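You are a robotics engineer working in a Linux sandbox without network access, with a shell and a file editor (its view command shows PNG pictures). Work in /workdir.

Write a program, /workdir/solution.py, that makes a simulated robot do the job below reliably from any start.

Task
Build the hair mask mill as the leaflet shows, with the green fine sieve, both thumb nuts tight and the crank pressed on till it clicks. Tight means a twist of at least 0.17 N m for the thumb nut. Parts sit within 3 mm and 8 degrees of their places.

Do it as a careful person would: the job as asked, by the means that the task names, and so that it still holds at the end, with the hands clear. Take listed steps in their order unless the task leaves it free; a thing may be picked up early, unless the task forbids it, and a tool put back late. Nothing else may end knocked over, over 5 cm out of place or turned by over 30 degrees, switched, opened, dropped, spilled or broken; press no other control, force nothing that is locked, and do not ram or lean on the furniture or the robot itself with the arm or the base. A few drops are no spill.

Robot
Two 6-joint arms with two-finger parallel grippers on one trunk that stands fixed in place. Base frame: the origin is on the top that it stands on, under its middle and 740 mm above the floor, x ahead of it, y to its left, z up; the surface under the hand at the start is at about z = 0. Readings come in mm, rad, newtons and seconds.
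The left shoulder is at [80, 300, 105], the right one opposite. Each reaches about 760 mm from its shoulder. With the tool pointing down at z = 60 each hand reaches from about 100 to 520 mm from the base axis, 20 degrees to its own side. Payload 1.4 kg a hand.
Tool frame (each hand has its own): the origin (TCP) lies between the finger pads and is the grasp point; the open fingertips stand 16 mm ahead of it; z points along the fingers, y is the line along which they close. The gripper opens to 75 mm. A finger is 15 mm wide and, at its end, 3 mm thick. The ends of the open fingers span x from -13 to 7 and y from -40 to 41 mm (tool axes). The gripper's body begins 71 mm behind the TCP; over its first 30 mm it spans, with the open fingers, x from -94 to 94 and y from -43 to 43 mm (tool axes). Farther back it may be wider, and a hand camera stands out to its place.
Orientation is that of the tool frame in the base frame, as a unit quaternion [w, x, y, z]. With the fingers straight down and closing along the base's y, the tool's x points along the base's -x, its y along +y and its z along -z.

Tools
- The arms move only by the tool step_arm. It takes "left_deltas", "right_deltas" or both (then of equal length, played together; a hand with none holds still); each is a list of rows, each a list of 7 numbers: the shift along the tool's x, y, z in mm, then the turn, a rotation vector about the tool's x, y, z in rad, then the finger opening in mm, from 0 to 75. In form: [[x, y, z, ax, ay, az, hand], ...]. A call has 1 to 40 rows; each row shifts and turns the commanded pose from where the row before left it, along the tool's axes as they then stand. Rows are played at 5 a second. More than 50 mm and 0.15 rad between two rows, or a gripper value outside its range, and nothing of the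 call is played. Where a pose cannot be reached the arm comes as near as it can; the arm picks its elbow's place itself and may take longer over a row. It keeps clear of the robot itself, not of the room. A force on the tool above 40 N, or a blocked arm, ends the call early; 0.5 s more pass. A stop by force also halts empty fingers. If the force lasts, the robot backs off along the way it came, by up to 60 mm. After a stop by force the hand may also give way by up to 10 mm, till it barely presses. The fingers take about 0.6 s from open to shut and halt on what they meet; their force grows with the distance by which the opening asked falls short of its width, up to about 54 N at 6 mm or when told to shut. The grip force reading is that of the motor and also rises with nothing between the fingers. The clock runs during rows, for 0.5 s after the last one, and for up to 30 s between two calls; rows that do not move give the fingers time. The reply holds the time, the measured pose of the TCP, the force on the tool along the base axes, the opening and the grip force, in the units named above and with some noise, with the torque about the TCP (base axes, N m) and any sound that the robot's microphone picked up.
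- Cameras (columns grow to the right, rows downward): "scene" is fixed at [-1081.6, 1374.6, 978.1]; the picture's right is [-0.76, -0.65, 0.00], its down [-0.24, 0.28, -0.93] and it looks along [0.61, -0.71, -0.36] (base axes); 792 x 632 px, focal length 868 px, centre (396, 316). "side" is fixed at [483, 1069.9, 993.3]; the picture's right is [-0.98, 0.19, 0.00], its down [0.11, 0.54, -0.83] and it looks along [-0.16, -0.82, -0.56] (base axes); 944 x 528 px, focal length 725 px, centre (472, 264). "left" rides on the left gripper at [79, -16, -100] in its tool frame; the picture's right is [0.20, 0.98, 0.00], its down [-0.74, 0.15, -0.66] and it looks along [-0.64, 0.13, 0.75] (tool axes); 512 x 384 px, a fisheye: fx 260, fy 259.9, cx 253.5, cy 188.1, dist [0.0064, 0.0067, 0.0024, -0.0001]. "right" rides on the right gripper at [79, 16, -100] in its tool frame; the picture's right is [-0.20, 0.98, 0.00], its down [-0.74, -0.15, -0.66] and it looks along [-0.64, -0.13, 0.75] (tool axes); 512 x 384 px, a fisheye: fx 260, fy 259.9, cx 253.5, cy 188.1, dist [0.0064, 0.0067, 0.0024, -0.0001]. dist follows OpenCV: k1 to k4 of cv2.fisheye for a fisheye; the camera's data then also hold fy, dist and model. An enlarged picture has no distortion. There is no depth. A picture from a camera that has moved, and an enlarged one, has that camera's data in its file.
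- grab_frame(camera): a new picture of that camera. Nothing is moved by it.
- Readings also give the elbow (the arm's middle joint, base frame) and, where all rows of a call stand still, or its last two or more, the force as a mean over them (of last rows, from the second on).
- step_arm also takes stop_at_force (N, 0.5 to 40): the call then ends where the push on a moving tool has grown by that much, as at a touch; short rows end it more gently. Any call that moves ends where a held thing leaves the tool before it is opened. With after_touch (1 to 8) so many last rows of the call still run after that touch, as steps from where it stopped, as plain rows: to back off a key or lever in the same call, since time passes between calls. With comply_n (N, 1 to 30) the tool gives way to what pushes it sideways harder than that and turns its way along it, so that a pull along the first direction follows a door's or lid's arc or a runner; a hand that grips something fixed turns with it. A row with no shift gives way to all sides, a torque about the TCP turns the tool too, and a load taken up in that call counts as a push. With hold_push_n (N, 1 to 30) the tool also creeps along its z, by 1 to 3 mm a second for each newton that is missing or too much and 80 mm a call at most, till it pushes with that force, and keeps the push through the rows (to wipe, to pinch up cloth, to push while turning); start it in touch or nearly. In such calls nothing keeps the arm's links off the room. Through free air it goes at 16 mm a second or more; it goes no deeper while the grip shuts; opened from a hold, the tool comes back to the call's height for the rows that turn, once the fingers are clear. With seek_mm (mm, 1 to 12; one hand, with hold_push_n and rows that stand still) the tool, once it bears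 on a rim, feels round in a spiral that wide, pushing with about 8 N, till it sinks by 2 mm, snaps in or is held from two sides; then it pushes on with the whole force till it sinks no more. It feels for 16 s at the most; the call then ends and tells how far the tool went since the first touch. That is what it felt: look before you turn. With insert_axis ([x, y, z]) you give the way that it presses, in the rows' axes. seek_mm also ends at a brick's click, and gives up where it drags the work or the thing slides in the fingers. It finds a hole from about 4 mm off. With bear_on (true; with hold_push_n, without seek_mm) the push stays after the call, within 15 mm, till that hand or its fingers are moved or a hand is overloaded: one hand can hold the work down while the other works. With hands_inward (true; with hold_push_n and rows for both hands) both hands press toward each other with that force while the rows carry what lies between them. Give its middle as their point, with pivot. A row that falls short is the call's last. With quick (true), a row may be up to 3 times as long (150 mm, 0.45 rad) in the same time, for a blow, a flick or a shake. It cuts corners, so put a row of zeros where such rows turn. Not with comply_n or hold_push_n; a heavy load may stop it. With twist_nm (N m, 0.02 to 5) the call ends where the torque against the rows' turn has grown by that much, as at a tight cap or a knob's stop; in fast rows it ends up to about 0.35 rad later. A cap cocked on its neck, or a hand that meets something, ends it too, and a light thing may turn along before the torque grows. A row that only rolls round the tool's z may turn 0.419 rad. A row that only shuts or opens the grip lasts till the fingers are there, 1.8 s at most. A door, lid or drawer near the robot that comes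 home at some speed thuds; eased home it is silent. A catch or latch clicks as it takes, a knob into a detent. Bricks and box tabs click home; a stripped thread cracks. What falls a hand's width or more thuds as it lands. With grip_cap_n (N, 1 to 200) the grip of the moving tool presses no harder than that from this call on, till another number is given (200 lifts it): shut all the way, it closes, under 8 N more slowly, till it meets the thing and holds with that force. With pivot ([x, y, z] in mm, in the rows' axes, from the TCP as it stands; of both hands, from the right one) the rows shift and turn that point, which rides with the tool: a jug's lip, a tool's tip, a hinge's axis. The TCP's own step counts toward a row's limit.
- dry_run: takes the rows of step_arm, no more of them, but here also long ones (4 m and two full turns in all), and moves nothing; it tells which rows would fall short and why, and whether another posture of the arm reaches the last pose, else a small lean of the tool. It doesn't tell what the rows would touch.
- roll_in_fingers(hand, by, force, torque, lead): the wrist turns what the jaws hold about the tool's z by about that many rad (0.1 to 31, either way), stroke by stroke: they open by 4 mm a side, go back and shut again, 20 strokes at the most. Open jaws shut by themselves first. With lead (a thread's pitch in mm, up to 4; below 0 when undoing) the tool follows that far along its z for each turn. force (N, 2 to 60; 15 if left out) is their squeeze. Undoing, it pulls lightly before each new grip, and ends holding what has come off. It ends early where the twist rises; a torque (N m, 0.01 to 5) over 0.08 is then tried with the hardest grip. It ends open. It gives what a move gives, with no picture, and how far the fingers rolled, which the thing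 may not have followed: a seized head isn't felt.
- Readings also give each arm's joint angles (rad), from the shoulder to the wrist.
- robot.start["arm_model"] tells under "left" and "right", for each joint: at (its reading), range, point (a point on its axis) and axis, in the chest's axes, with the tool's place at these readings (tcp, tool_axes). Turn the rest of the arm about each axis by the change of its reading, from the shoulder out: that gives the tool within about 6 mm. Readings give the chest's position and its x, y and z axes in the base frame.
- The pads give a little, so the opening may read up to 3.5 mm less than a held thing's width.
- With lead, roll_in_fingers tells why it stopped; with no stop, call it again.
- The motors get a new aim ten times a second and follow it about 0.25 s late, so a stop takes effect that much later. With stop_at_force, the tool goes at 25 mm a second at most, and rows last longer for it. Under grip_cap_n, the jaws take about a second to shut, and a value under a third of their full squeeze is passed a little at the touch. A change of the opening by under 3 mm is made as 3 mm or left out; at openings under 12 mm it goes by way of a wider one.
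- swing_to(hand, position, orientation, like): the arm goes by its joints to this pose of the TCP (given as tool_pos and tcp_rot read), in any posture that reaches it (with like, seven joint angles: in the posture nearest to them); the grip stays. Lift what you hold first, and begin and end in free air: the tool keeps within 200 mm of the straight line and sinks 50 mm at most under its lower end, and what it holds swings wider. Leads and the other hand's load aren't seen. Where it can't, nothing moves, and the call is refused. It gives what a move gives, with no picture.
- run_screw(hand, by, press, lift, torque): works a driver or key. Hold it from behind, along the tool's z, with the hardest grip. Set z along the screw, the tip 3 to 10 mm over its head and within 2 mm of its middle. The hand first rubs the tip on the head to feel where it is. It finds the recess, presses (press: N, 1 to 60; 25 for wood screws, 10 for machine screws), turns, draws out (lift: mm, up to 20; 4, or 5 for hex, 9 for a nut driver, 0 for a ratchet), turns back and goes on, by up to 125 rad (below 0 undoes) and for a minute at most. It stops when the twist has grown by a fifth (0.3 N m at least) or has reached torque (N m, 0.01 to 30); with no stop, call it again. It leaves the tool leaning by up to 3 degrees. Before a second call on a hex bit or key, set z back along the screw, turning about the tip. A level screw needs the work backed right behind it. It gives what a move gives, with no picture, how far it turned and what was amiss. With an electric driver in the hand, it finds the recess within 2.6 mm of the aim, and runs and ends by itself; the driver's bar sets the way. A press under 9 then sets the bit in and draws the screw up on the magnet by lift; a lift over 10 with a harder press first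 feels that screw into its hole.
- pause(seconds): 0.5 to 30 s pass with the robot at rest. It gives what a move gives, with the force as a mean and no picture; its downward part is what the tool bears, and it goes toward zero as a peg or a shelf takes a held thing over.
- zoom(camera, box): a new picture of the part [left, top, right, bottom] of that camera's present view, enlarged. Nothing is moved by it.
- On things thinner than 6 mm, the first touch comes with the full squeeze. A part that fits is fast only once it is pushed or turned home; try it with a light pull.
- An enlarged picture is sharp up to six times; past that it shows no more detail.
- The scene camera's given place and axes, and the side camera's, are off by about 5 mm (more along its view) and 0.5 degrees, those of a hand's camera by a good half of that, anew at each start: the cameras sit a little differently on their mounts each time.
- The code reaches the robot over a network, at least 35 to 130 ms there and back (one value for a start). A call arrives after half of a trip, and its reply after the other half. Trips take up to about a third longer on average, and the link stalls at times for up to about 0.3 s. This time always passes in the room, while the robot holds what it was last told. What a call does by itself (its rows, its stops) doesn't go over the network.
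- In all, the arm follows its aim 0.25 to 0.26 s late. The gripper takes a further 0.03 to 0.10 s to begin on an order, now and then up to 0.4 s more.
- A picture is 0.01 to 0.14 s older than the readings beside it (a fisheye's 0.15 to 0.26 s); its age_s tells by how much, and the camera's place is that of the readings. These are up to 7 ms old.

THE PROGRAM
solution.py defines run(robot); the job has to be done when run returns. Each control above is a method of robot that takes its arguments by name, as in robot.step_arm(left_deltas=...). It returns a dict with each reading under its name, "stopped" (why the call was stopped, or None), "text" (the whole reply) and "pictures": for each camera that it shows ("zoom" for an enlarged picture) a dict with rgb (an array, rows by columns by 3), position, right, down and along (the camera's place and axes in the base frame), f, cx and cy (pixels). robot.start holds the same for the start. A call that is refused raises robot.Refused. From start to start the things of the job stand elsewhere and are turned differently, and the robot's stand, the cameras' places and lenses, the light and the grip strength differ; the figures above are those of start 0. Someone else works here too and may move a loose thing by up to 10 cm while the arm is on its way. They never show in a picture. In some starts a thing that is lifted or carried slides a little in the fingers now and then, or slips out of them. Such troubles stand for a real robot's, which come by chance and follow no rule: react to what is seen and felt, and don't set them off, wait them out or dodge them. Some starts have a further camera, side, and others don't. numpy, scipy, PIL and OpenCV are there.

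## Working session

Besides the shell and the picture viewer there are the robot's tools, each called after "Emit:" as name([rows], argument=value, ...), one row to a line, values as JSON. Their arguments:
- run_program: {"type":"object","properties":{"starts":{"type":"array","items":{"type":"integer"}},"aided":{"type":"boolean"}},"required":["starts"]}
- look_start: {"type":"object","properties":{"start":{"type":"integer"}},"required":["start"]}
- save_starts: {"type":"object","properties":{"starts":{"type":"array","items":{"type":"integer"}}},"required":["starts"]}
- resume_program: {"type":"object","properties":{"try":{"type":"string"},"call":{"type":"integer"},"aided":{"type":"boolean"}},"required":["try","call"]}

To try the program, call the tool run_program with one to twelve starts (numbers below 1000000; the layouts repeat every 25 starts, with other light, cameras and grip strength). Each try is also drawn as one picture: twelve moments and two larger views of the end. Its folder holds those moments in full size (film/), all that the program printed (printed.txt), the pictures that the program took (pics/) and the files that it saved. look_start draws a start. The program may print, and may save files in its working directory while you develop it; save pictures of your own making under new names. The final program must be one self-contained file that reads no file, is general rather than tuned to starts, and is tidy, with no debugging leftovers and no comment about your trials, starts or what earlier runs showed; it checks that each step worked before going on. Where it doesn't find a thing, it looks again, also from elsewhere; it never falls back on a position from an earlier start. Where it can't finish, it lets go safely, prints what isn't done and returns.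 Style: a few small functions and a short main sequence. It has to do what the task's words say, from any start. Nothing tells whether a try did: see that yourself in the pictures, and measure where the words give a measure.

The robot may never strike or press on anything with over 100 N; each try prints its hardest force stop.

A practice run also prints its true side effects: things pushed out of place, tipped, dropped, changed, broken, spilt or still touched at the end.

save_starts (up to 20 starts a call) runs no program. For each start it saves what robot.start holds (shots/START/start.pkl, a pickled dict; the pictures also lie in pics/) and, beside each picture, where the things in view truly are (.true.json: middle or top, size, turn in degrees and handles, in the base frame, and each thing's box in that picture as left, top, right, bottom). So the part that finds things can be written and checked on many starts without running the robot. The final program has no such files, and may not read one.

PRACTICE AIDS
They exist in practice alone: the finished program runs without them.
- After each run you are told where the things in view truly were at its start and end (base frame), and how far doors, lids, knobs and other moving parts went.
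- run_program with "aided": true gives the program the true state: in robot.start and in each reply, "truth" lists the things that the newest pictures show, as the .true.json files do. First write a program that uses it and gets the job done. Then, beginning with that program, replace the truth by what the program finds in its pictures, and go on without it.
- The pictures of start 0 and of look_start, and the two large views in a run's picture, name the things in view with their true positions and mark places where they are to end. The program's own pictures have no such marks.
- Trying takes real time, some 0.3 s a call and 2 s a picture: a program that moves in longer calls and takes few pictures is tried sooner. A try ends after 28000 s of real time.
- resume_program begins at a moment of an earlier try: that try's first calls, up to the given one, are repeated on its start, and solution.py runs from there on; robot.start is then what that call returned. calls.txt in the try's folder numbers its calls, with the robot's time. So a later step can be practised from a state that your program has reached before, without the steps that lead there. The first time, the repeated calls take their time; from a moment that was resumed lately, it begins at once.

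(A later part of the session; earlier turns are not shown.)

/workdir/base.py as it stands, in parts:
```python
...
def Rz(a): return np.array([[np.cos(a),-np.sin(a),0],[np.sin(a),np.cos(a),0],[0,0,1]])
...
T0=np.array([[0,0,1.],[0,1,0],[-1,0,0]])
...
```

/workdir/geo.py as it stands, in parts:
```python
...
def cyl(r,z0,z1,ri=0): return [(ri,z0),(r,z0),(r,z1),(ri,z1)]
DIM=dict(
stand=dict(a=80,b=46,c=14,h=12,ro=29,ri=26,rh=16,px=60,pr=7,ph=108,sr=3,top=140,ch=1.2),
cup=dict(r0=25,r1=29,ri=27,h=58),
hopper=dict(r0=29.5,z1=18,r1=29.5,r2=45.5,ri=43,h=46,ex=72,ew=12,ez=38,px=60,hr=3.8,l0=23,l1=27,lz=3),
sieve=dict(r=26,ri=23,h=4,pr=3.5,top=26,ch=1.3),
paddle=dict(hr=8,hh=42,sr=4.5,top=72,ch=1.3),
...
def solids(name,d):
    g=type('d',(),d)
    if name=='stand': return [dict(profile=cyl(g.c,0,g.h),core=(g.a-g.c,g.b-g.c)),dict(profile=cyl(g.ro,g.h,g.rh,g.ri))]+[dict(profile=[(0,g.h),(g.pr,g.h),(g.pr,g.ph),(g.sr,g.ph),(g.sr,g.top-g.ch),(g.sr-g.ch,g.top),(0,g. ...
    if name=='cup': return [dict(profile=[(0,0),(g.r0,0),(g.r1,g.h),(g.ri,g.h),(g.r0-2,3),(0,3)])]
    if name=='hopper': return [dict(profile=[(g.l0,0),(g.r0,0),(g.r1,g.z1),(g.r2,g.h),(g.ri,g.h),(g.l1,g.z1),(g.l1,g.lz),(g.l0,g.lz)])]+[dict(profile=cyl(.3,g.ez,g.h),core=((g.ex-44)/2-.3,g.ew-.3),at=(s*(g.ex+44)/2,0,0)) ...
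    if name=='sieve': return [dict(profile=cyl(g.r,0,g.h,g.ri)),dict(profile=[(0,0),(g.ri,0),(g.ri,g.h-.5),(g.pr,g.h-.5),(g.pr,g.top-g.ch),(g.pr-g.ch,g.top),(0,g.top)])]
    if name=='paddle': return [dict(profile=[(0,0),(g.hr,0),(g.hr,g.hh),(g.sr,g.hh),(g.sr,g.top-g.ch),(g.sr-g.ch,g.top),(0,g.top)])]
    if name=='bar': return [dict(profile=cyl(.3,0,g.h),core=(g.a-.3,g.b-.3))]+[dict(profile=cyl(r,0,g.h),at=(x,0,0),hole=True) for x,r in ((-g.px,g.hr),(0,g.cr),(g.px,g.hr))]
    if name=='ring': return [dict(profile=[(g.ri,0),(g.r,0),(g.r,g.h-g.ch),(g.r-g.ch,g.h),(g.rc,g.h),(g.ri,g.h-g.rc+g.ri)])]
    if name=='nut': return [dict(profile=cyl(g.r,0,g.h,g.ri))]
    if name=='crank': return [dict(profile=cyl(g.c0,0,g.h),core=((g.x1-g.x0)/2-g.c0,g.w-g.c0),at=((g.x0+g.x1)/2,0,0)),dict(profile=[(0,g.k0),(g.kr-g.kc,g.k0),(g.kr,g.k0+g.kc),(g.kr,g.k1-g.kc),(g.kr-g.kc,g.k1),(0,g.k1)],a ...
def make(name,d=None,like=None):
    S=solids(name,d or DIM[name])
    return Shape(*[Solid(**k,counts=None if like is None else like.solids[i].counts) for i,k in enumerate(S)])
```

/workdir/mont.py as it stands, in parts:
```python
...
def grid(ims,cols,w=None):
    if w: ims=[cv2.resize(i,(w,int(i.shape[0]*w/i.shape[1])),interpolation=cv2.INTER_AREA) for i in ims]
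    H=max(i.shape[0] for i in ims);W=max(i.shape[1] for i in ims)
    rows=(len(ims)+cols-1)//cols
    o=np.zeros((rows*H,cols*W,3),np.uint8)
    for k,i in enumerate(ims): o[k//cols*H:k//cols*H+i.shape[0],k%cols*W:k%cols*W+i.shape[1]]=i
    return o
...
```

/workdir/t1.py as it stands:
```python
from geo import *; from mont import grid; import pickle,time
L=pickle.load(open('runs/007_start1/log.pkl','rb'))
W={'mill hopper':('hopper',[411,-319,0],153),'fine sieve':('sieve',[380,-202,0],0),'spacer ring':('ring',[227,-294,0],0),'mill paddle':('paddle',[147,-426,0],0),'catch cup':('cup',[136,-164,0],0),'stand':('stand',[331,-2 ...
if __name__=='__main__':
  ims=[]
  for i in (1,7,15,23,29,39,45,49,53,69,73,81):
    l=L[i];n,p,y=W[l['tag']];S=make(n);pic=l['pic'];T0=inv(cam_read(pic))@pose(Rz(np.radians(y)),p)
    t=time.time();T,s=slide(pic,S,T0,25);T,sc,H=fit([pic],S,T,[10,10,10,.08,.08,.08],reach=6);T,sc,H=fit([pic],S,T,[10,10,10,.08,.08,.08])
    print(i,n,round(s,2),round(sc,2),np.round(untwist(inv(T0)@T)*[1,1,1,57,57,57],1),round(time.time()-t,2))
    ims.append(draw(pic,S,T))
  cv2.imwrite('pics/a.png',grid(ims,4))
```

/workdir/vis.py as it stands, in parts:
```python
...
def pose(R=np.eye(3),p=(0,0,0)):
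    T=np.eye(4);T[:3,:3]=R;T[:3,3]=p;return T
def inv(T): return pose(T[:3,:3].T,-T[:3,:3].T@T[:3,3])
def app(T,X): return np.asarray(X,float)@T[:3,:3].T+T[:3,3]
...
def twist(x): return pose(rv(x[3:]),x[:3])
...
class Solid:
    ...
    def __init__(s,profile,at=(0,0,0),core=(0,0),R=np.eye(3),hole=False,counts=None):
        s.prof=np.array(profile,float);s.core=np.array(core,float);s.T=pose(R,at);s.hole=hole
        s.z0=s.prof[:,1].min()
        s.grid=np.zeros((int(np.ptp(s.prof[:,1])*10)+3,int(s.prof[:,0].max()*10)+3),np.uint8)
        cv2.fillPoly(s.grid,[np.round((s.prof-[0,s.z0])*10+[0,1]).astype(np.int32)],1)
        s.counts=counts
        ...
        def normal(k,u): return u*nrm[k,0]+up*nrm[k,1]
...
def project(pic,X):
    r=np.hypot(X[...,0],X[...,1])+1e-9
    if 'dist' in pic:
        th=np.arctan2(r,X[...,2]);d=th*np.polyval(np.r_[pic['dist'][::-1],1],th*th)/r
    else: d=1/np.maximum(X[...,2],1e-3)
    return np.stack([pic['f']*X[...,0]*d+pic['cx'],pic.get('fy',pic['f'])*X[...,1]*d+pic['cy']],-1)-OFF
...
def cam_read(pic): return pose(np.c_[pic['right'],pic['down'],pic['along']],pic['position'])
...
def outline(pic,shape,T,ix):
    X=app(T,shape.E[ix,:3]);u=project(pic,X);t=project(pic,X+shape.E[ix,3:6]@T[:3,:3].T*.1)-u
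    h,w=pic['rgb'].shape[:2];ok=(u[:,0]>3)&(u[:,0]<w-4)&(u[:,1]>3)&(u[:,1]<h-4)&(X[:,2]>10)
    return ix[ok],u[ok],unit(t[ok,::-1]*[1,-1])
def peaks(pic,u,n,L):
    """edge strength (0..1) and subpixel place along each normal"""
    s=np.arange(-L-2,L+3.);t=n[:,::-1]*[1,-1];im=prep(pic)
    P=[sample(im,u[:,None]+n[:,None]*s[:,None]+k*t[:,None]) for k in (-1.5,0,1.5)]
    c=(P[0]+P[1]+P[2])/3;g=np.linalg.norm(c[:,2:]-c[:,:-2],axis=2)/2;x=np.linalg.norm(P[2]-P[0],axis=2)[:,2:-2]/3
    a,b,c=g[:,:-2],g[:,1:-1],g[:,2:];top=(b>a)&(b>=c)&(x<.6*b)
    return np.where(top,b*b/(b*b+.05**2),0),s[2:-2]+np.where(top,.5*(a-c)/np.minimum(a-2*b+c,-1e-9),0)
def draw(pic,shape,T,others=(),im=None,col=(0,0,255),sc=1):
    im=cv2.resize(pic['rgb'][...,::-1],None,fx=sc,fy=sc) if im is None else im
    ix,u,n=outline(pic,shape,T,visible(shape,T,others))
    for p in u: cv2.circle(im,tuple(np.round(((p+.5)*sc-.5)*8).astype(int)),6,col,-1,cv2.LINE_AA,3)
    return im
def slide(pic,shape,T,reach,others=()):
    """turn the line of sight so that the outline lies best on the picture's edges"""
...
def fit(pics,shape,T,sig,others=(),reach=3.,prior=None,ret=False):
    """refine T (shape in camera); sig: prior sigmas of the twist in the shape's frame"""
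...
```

View /workdir/pics/a.png

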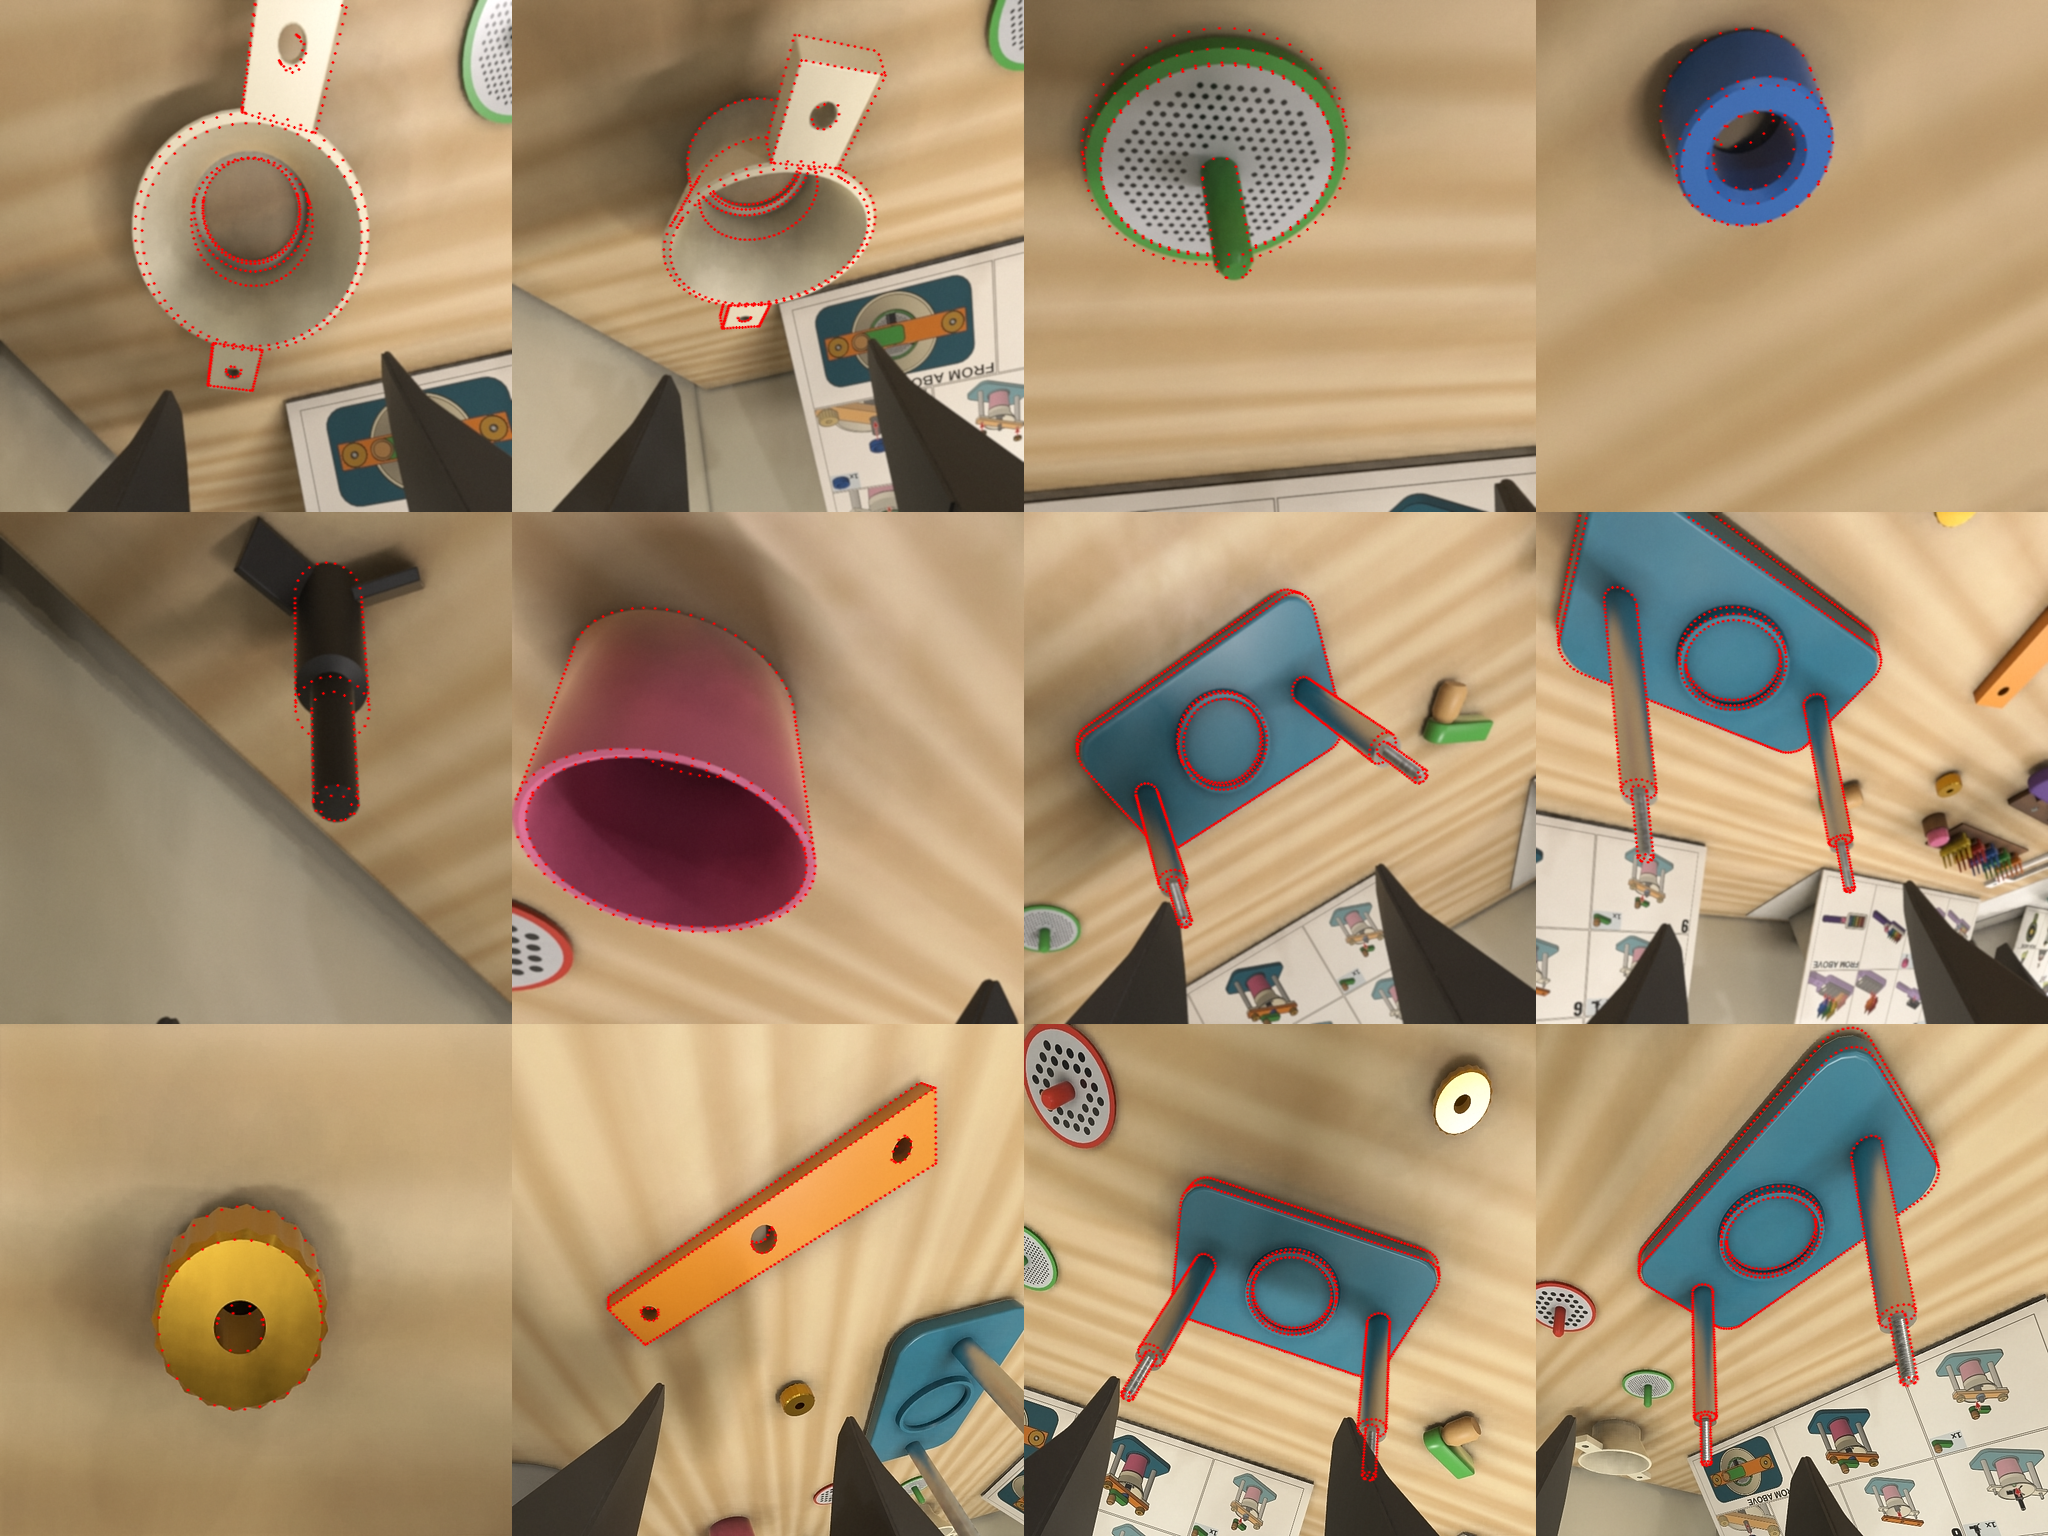

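```bash
cd /workdir; cat > cal.py <<'E'
from geo import *; from mont import grid; import pickle,time
def calib(name,views,free,rounds=4,reach0=4,others=None):
    """views: list of [pics,T]"""
    d=dict(DIM[name]);base=make(name)
    for rd in range(rounds):
        S=make(name,d,base);Ds=[make(name,{**d,k:d[k]+.02},base).E[:,:3]-S.E[:,:3] for k in free]
        nv=len(views);N=6*nv+len(free);A=[];b=[];sc=[]
        for v,view in enumerate(views):
            pics,T=view[:2]
            T,s,H,keep=fit(pics,S,T,[10,10,10,.08,.08,.08],reach=reach0 if rd<2 else 2,ret=True,others=view[2] if len(view)>2 else ());view[1]=T;sc.append(round(float(s),2))
            for pic,ix,u,n,c,px in keep:
                if rd<rounds//2:
                    ix,u0,n=outline(pic,S,T,ix);px=np.linalg.norm(project(pic,app(T,S.E[ix,:3])+[.1,0,0])-u0,axis=1)*10
                    G,at=peaks(pic,u0,n,int(px.max()*3)+3);w=G*np.exp(-.5*(at/(px[:,None]*(1.5 if rd==0 else .8)))**2);k=w.argmax(1);i=np.arange(len(k));c=w[i,k];u=u0+n*at[i,k][:,None]
                X=S.E[ix,:3];f=lambda T,X:((project(pic,app(T,X))-u)*n).sum(1)
                e=f(T,X);J=np.zeros((len(e),N))
                for j in range(6): J[:,6*v+j]=(f(T@twist(np.eye(6)[j]*1e-3),X)-e)*1e3
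                for j,D in enumerate(Ds): J[:,6*nv+j]=(f(T,X+D[ix])-e)/.02
                w=np.sqrt(c)/np.maximum(1,.15*px);A.append(J*w[:,None]);b.append(-e*w)
        A=np.concatenate(A);b=np.concatenate(b);H=A.T@A+np.diag(np.r_[np.tile([.01,.01,.01,100,100,100],nv),np.ones(len(free))*.5]);x=np.linalg.solve(H,A.T@b)
        for v in range(nv): views[v][1]=views[v][1]@twist(x[6*v:6*v+6])
        for j,k in enumerate(free): d[k]+=x[6*nv+j]
    sd=np.sqrt(np.diag(np.linalg.inv(H)))[6*nv:]*.5
    print(name,sc,' '.join(f'{k}={d[k]:.2f}({s:.2f})' for k,s in zip(free,sd)))
    S=make(name,d);return [draw(p,S,v[1]) for v in views for p in v[0]]
if __name__=='__main__':
    from t1 import L,W
    DIM['sieve'].update(r=26,ri=23.6,pr=3.7,top=26.5);DIM['paddle'].update(hh=37.5);DIM['hopper'].update(ew=11)
    F=dict(hopper=([1],[3],[5],[7],'r0 z1 r1 r2 ri h ew ez px hr l0 l1 lz'),sieve=([9],[11],[13],[15],'ri h pr top ch'),ring=([17],[19],[21],[23],'r ri rc ch'),paddle=([25],[27],[29],[31],'hr hh sr ch'),cup=([33],[37],[39],'r0 r1 ri'),
       stand=([41,42,43],[45,46,47],[49,50,51],[73,74,75],[77,78,79],[81,82,83],'b c h ro ri rh px pr ph sr top ch'),bar=([67],[69],[71],'b h px hr cr'),nut=([53],'r ri'))
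    ims={}
    for name,f in F.items():
        views=[]
        for g in f[:-1]:
            l=L[g[0]];n,p,y=W[l['tag']];S=make(n);pic=l['pic'];T0=inv(cam_read(pic))@pose(Rz(np.radians(y)),p)
            if n=='stand' and l['hand']=='right': T0=T0@twist([25,-3,-10,-.07,-.07,-.01])
            T,s=slide(pic,S,T0,25);T=fit([pic],S,T,[10,10,10,.08,.08,.08],reach=6)[0];views.append([[L[i]['pic'] for i in g],T])
        ims[name]=calib(name,views,f[-1].split(),8)
    cv2.imwrite('pics/a.png',grid([ims['hopper'][1],ims['hopper'][3],ims['sieve'][3],ims['paddle'][2],ims['stand'][1],ims['stand'][7],ims['stand'][14],ims['stand'][15]],4))
E
python3 cal.py
```

```text
hopper [0.65, 0.57, 0.68, 0.56] r0=30.78(0.05) z1=11.46(0.14) r1=29.06(0.16) r2=45.01(0.02) ri=41.78(0.02) h=43.15(0.08) ew=11.02(0.01) ez=35.73(0.09) px=59.86(0.04) hr=3.63(0.02) l0=21.87(0.02) l1=26.85(0.03) lz=0.11(0.06)
sieve [0.73, 0.72, 0.74, 0.66] ri=23.46(0.03) h=2.70(0.04) pr=3.80(0.01) top=25.30(0.10) ch=1.45(0.08)
ring [0.73, 0.7, 0.72, 0.68] r=11.80(0.05) ri=6.39(0.03) rc=7.23(0.03) ch=0.01(0.01)
paddle [0.61, 0.66, 0.67, 0.69] hr=7.79(0.04) hh=35.38(0.07) sr=4.42(0.03) ch=-0.02(0.02)
cup [0.02, 0.05, 0.75] r0=25.85(0.07) r1=29.87(0.06) ri=27.67(0.06)
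stand [0.84, 0.8, 0.75, 0.73, 0.71, 0.77] b=44.41(0.17) c=17.53(0.17) h=10.82(0.07) ro=29.06(0.71) ri=26.16(0.71) rh=15.72(0.71) px=62.92(0.18) pr=6.92(0.71) ph=109.06(0.71) sr=3.14(0.50) top=136.61(0.28) ch=0.69(0.50)
bar [0.75, 0.93, 0.95] b=11.96(0.02) h=9.70(0.06) px=60.05(0.05) hr=3.60(0.03) cr=5.47(0.04)
nut [0.7] r=10.26(0.19) ri=3.19(0.06)
```

View /workdir/pics/a.png

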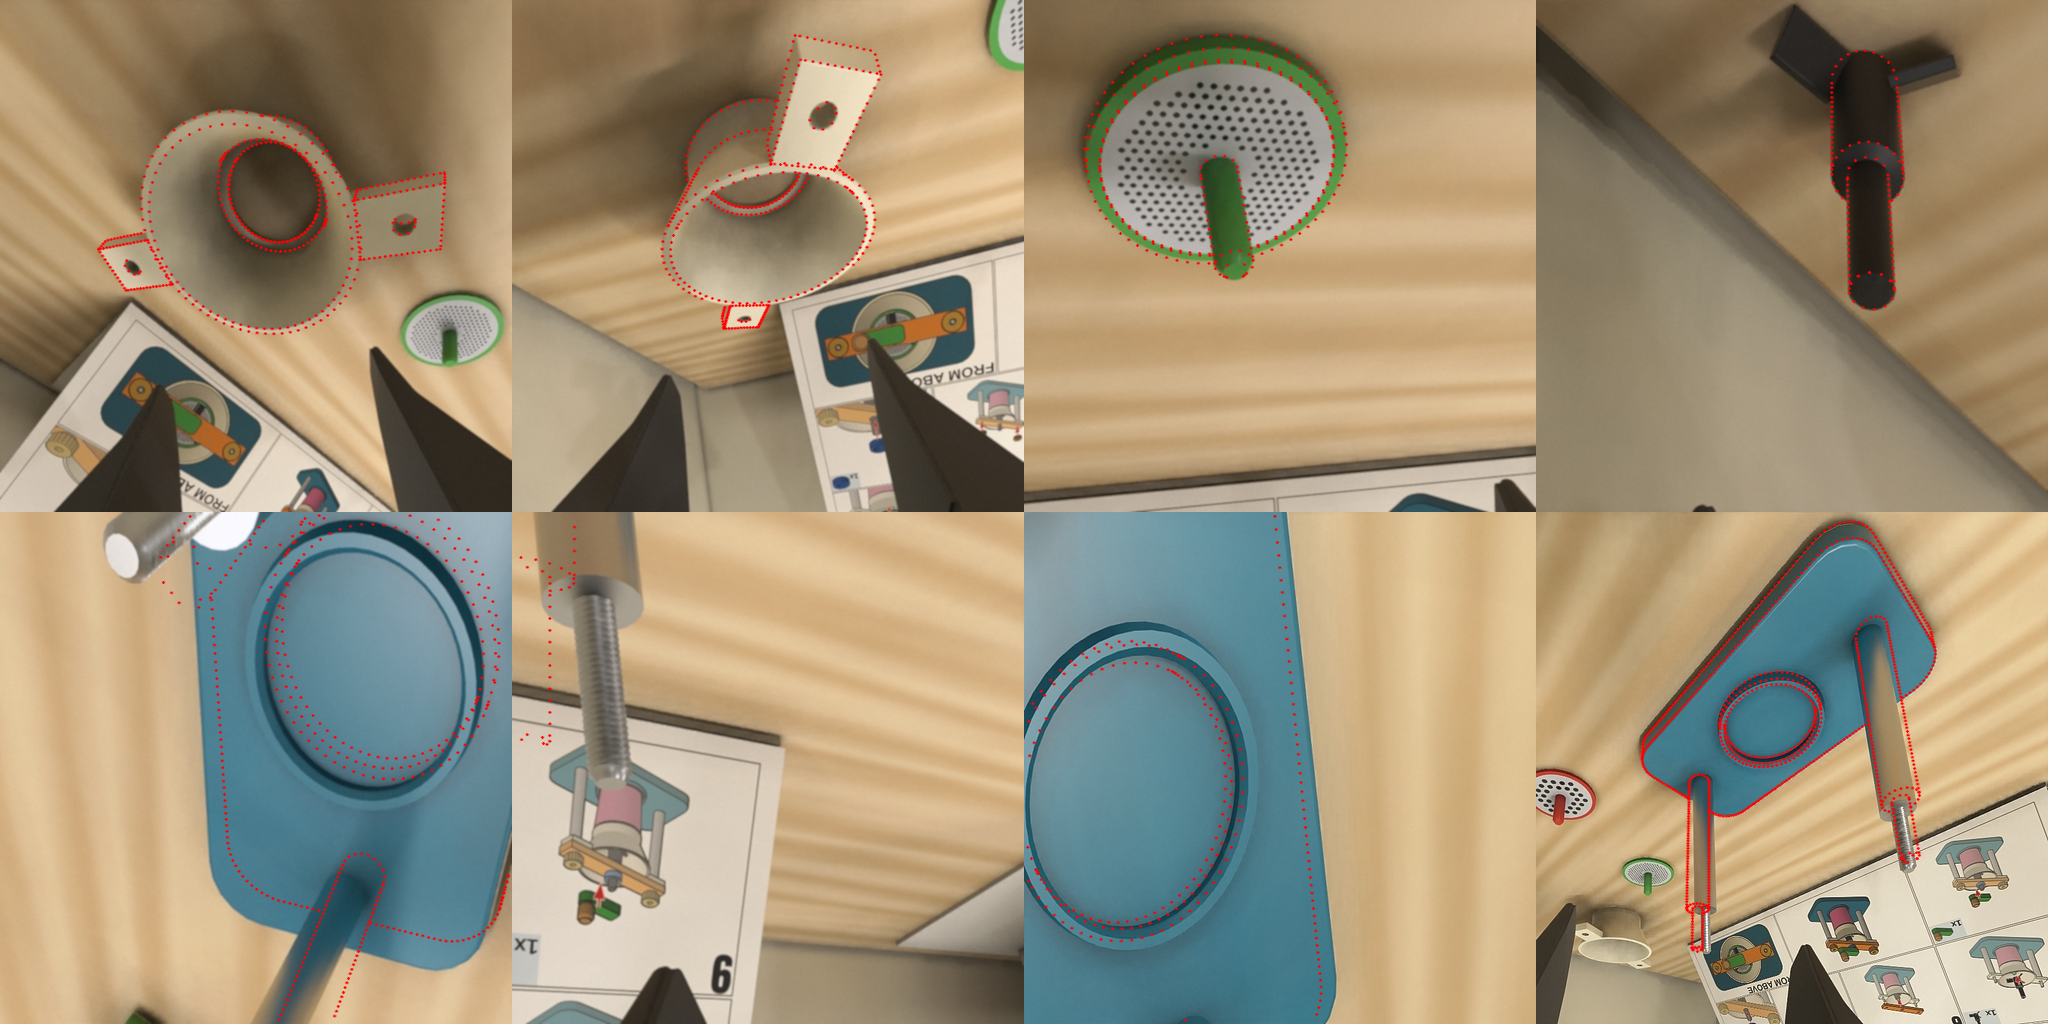

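```bash
cd /workdir; cat > t2.py <<'E'
from cal import *
from t1 import L,W
g=[81,82,83];l=L[81];S=make('stand');pic=l['pic'];T0=inv(cam_read(pic))@pose(Rz(np.radians(-90)),[331,-2,0])
T,s=slide(pic,S,T0,25);T=fit([pic],S,T,[10,10,10,.08,.08,.08],reach=6)[0]
T,s,H,keep=fit([L[i]['pic'] for i in g],S,T,[10,10,10,.08,.08,.08],reach=2,ret=True)
print(s,[(len(k[1]),k[4].mean(),k[5].mean()) for k in keep])
d=DIM['stand']
for k in d: 
    D=make('stand',{**d,k:d[k]+.02},S).E[:,:3]-S.E[:,:3];print(k,np.abs(D).max().round(3),(np.abs(D).max(1)>0).sum(),end='; ')
E
python3 t2.py
```

```text
0.5525728142617197 [(886, np.float64(0.5576374991060293), np.float64(1.8502158747700268)), (82, np.float64(0.4554465718534446), np.float64(7.154841230094227)), (129, np.float64(0.5795266212804809), np.float64(5.589150279285667))]
a 0.02 768; b 0.02 768; c 0.02 768; h 0.02 5496; ro 0.02 224; ri 0.02 224; rh 0.02 320; px 0.02 6360; pr 0.02 4688; ph 0.02 6200; sr 0.02 1672; top 0.02 1656; ch 0.02 1656; 
```

```bash
cd /workdir; sed -i 's/int(np.ptp(s.prof\[:,1\])\*10)+3/int(np.ptp(s.prof[:,1])*10)+4/' vis.py; python3 - <<'E'
import re
s=open('cal.py').read()
s=s.replace("'r ri rc ch'","'h ri rc ch'").replace("'hr hh sr ch'","'hr hh sr'").replace("'r0 r1 ri'","'r0 h ri'").replace("([53],'r ri')","([53],'h ri')")
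s=s.replace("if n=='stand' and l['hand']=='right': T0=T0@twist([25,-3,-10,-.07,-.07,-.01])","if n=='stand' and l['hand']=='right': T0=T0@twist([25,-3,-10,-.07,-.07,-.01])\n            if n=='cup': T0=T0@twist([14,-23,-2,-.06,0,-.05])")
s=s.replace("DIM['hopper'].update(ew=11)","DIM['hopper'].update(ew=11,r2=45,ri=42,l0=22,h=45,ez=38);DIM['ring'].update(r=10.25,ri=5.5,rc=6.3,ch=.5)")
open('cal.py','w').write(s)
E
python3 cal.py
```

```text
hopper [0.65, 0.57, 0.68, 0.56] r0=30.78(0.05) z1=11.50(0.14) r1=28.86(0.16) r2=45.01(0.02) ri=41.77(0.02) h=43.19(0.08) ew=11.02(0.01) ez=35.78(0.09) px=59.87(0.04) hr=3.64(0.02) l0=21.87(0.02) l1=26.86(0.03) lz=0.11(0.06)
sieve [0.7, 0.67, 0.72, 0.59] ri=23.48(0.01) h=2.88(0.04) pr=3.81(0.01) top=25.35(0.07) ch=1.33(0.04)
ring [0.81, 0.76, 0.79, 0.69] h=7.48(0.04) ri=5.50(0.01) rc=5.55(0.01) ch=-0.05(0.01)
paddle [0.59, 0.66, 0.65, 0.65] hr=7.68(0.04) hh=34.68(0.07) sr=4.37(0.03)
cup [0.73, 0.73, 0.74] r0=24.97(0.02) h=56.42(0.09) ri=26.85(0.01)
stand [0.47, 0.65, 0.63, 0.63, 0.69, 0.72] b=45.88(0.01) c=18.43(0.06) h=9.74(0.05) ro=28.77(0.01) ri=26.29(0.01) rh=13.32(0.05) px=60.39(0.02) pr=6.94(0.00) ph=109.14(0.06) sr=2.92(0.00) top=137.23(0.06) ch=0.97(0.02)
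bar [0.74, 0.92, 0.94] b=11.96(0.02) h=9.70(0.06) px=60.05(0.05) hr=3.60(0.03) cr=5.47(0.04)
nut [0.71] h=15.60(0.32) ri=3.51(0.02)
```

View /workdir/pics/a.png

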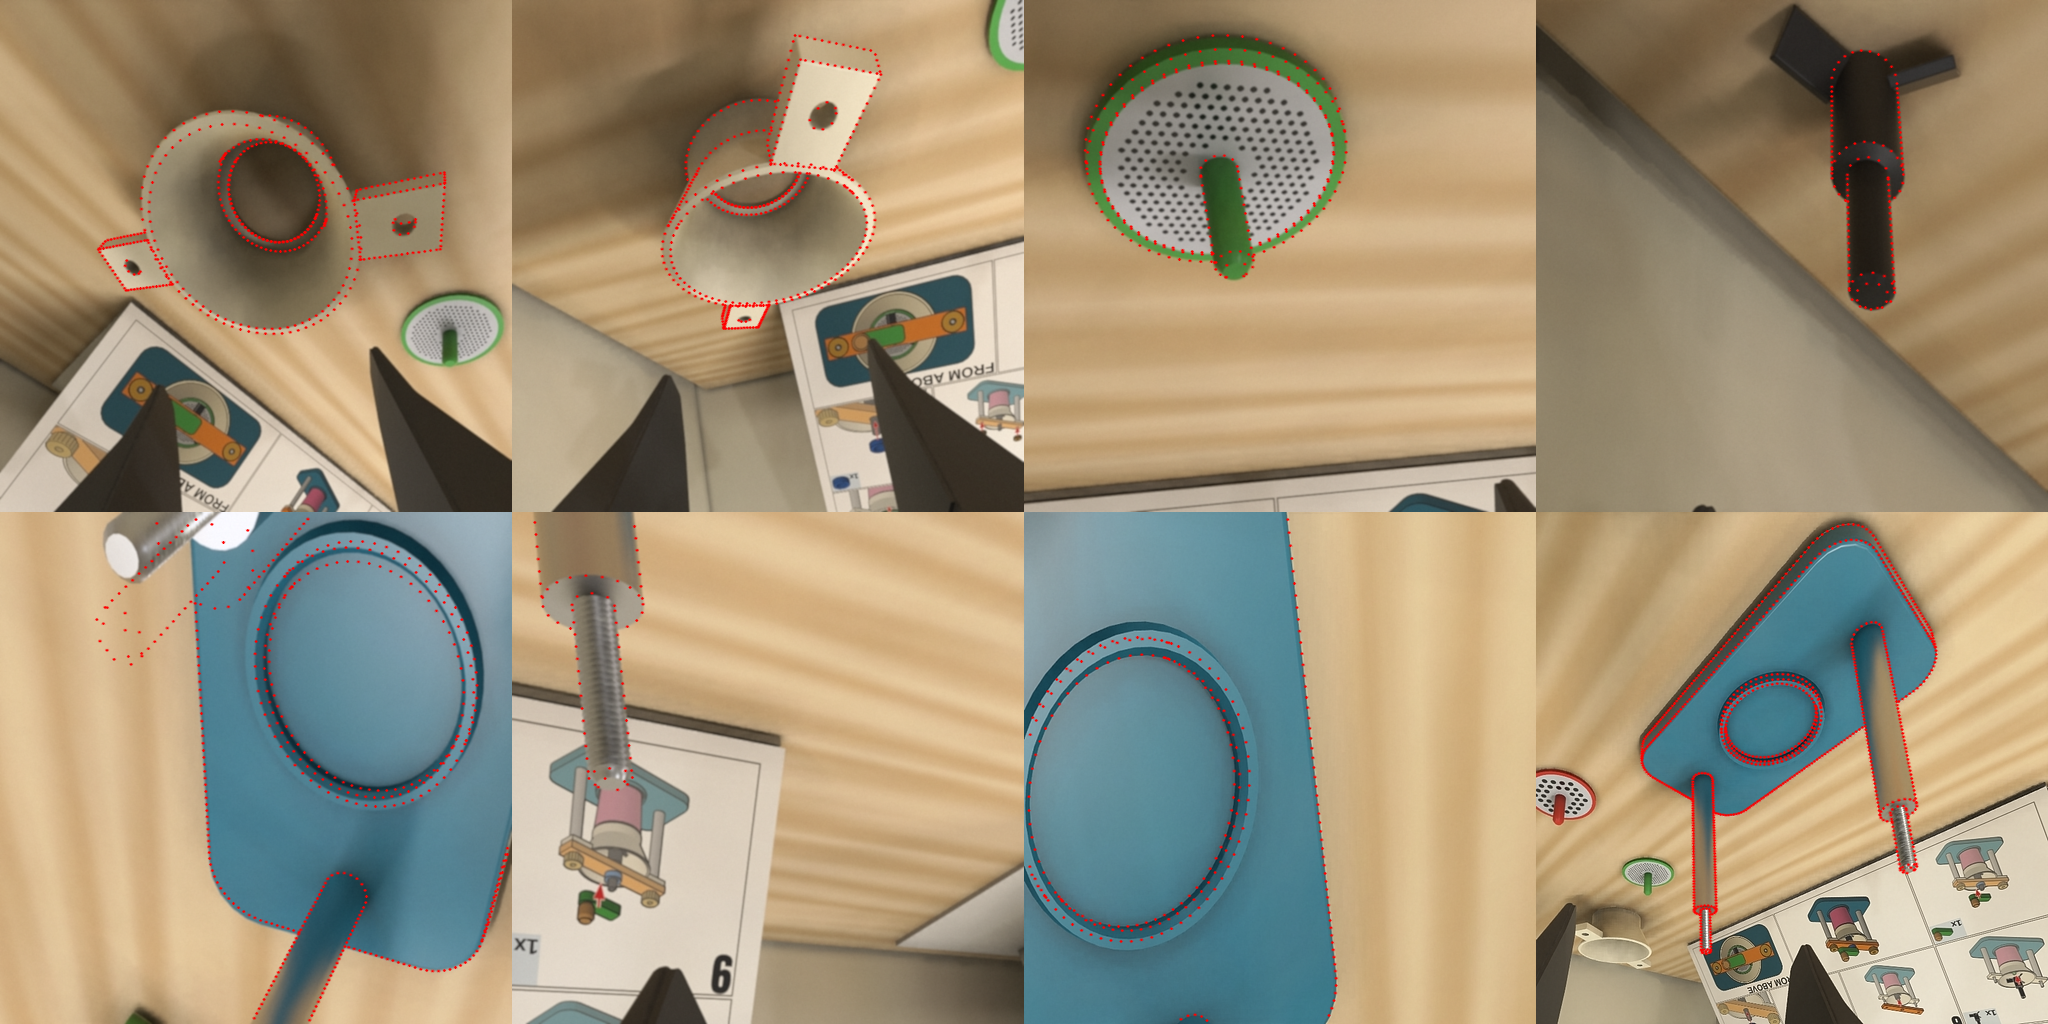

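```bash
cd /workdir; python3 - <<'E'
s=open('geo.py').read()
s=s.replace("stand=dict(a=80,b=46,c=14,h=12,ro=29,ri=26,rh=16,px=60,pr=7,ph=108,sr=3,top=140,ch=1.2)","stand=dict(a=80,b=46,c=18,h=12,bv=1,ro=30.5,ri=27.5,rh=16,px=60,pr=7,ph=112,sr=2.95,top=140,ch=1.1)")
s=s.replace("dict(profile=cyl(g.c,0,g.h),core=(g.a-g.c,g.b-g.c))","dict(profile=[(0,0),(g.c-g.bv,0),(g.c,g.bv),(g.c,g.h-g.bv),(g.c-g.bv,g.h),(0,g.h)],core=(g.a-g.c,g.b-g.c))")
open('geo.py','w').write(s)
E
cat > t2.py <<'E'
from cal import *
from t1 import L,W
views=[]
for g in ([45,46,47],[49,50,51],[73,74,75],[77,78,79],[81,82,83],[41,42,43]):
    l=L[g[0]];S=make('stand');pic=l['pic'];T0=inv(cam_read(pic))@pose(Rz(np.radians(-90)),[331,-2,0])
    T0=T0@twist([25,-3,-10,-.07,-.07,-.01] if l['hand']=='right' else [-10,-1,0,-.04,0,.03])
    best=None;rng=np.random.default_rng(0)
    for k in range(8):
        T,s=slide(pic,S,T0@twist(rng.normal(size=6)*[5,5,5,.02,.02,.02]),15);T,s,_=fit([pic],S,T,[10,10,10,.08,.08,.08],reach=6)
        if best is None or s>best[0]: best=(s,T)
    views.append([[L[i]['pic'] for i in g],best[1]])
ims=calib('stand',views,'a b c h bv ro ri rh pr ph sr top ch'.split(),6,2)
cv2.imwrite('pics/a.png',grid([ims[i] for i in (16,11,12,4)],4))
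E
python3 t2.py
```

```text
stand [0.69, 0.71, 0.65, 0.76, 0.78, 0.72] a=79.60(0.02) b=45.61(0.01) c=18.25(0.05) h=9.54(0.04) bv=-0.03(0.01) ro=30.02(0.01) ri=27.34(0.01) rh=15.81(0.05) pr=6.90(0.00) ph=108.65(0.06) sr=2.90(0.00) top=136.49(0.07) ch=0.97(0.02)
```

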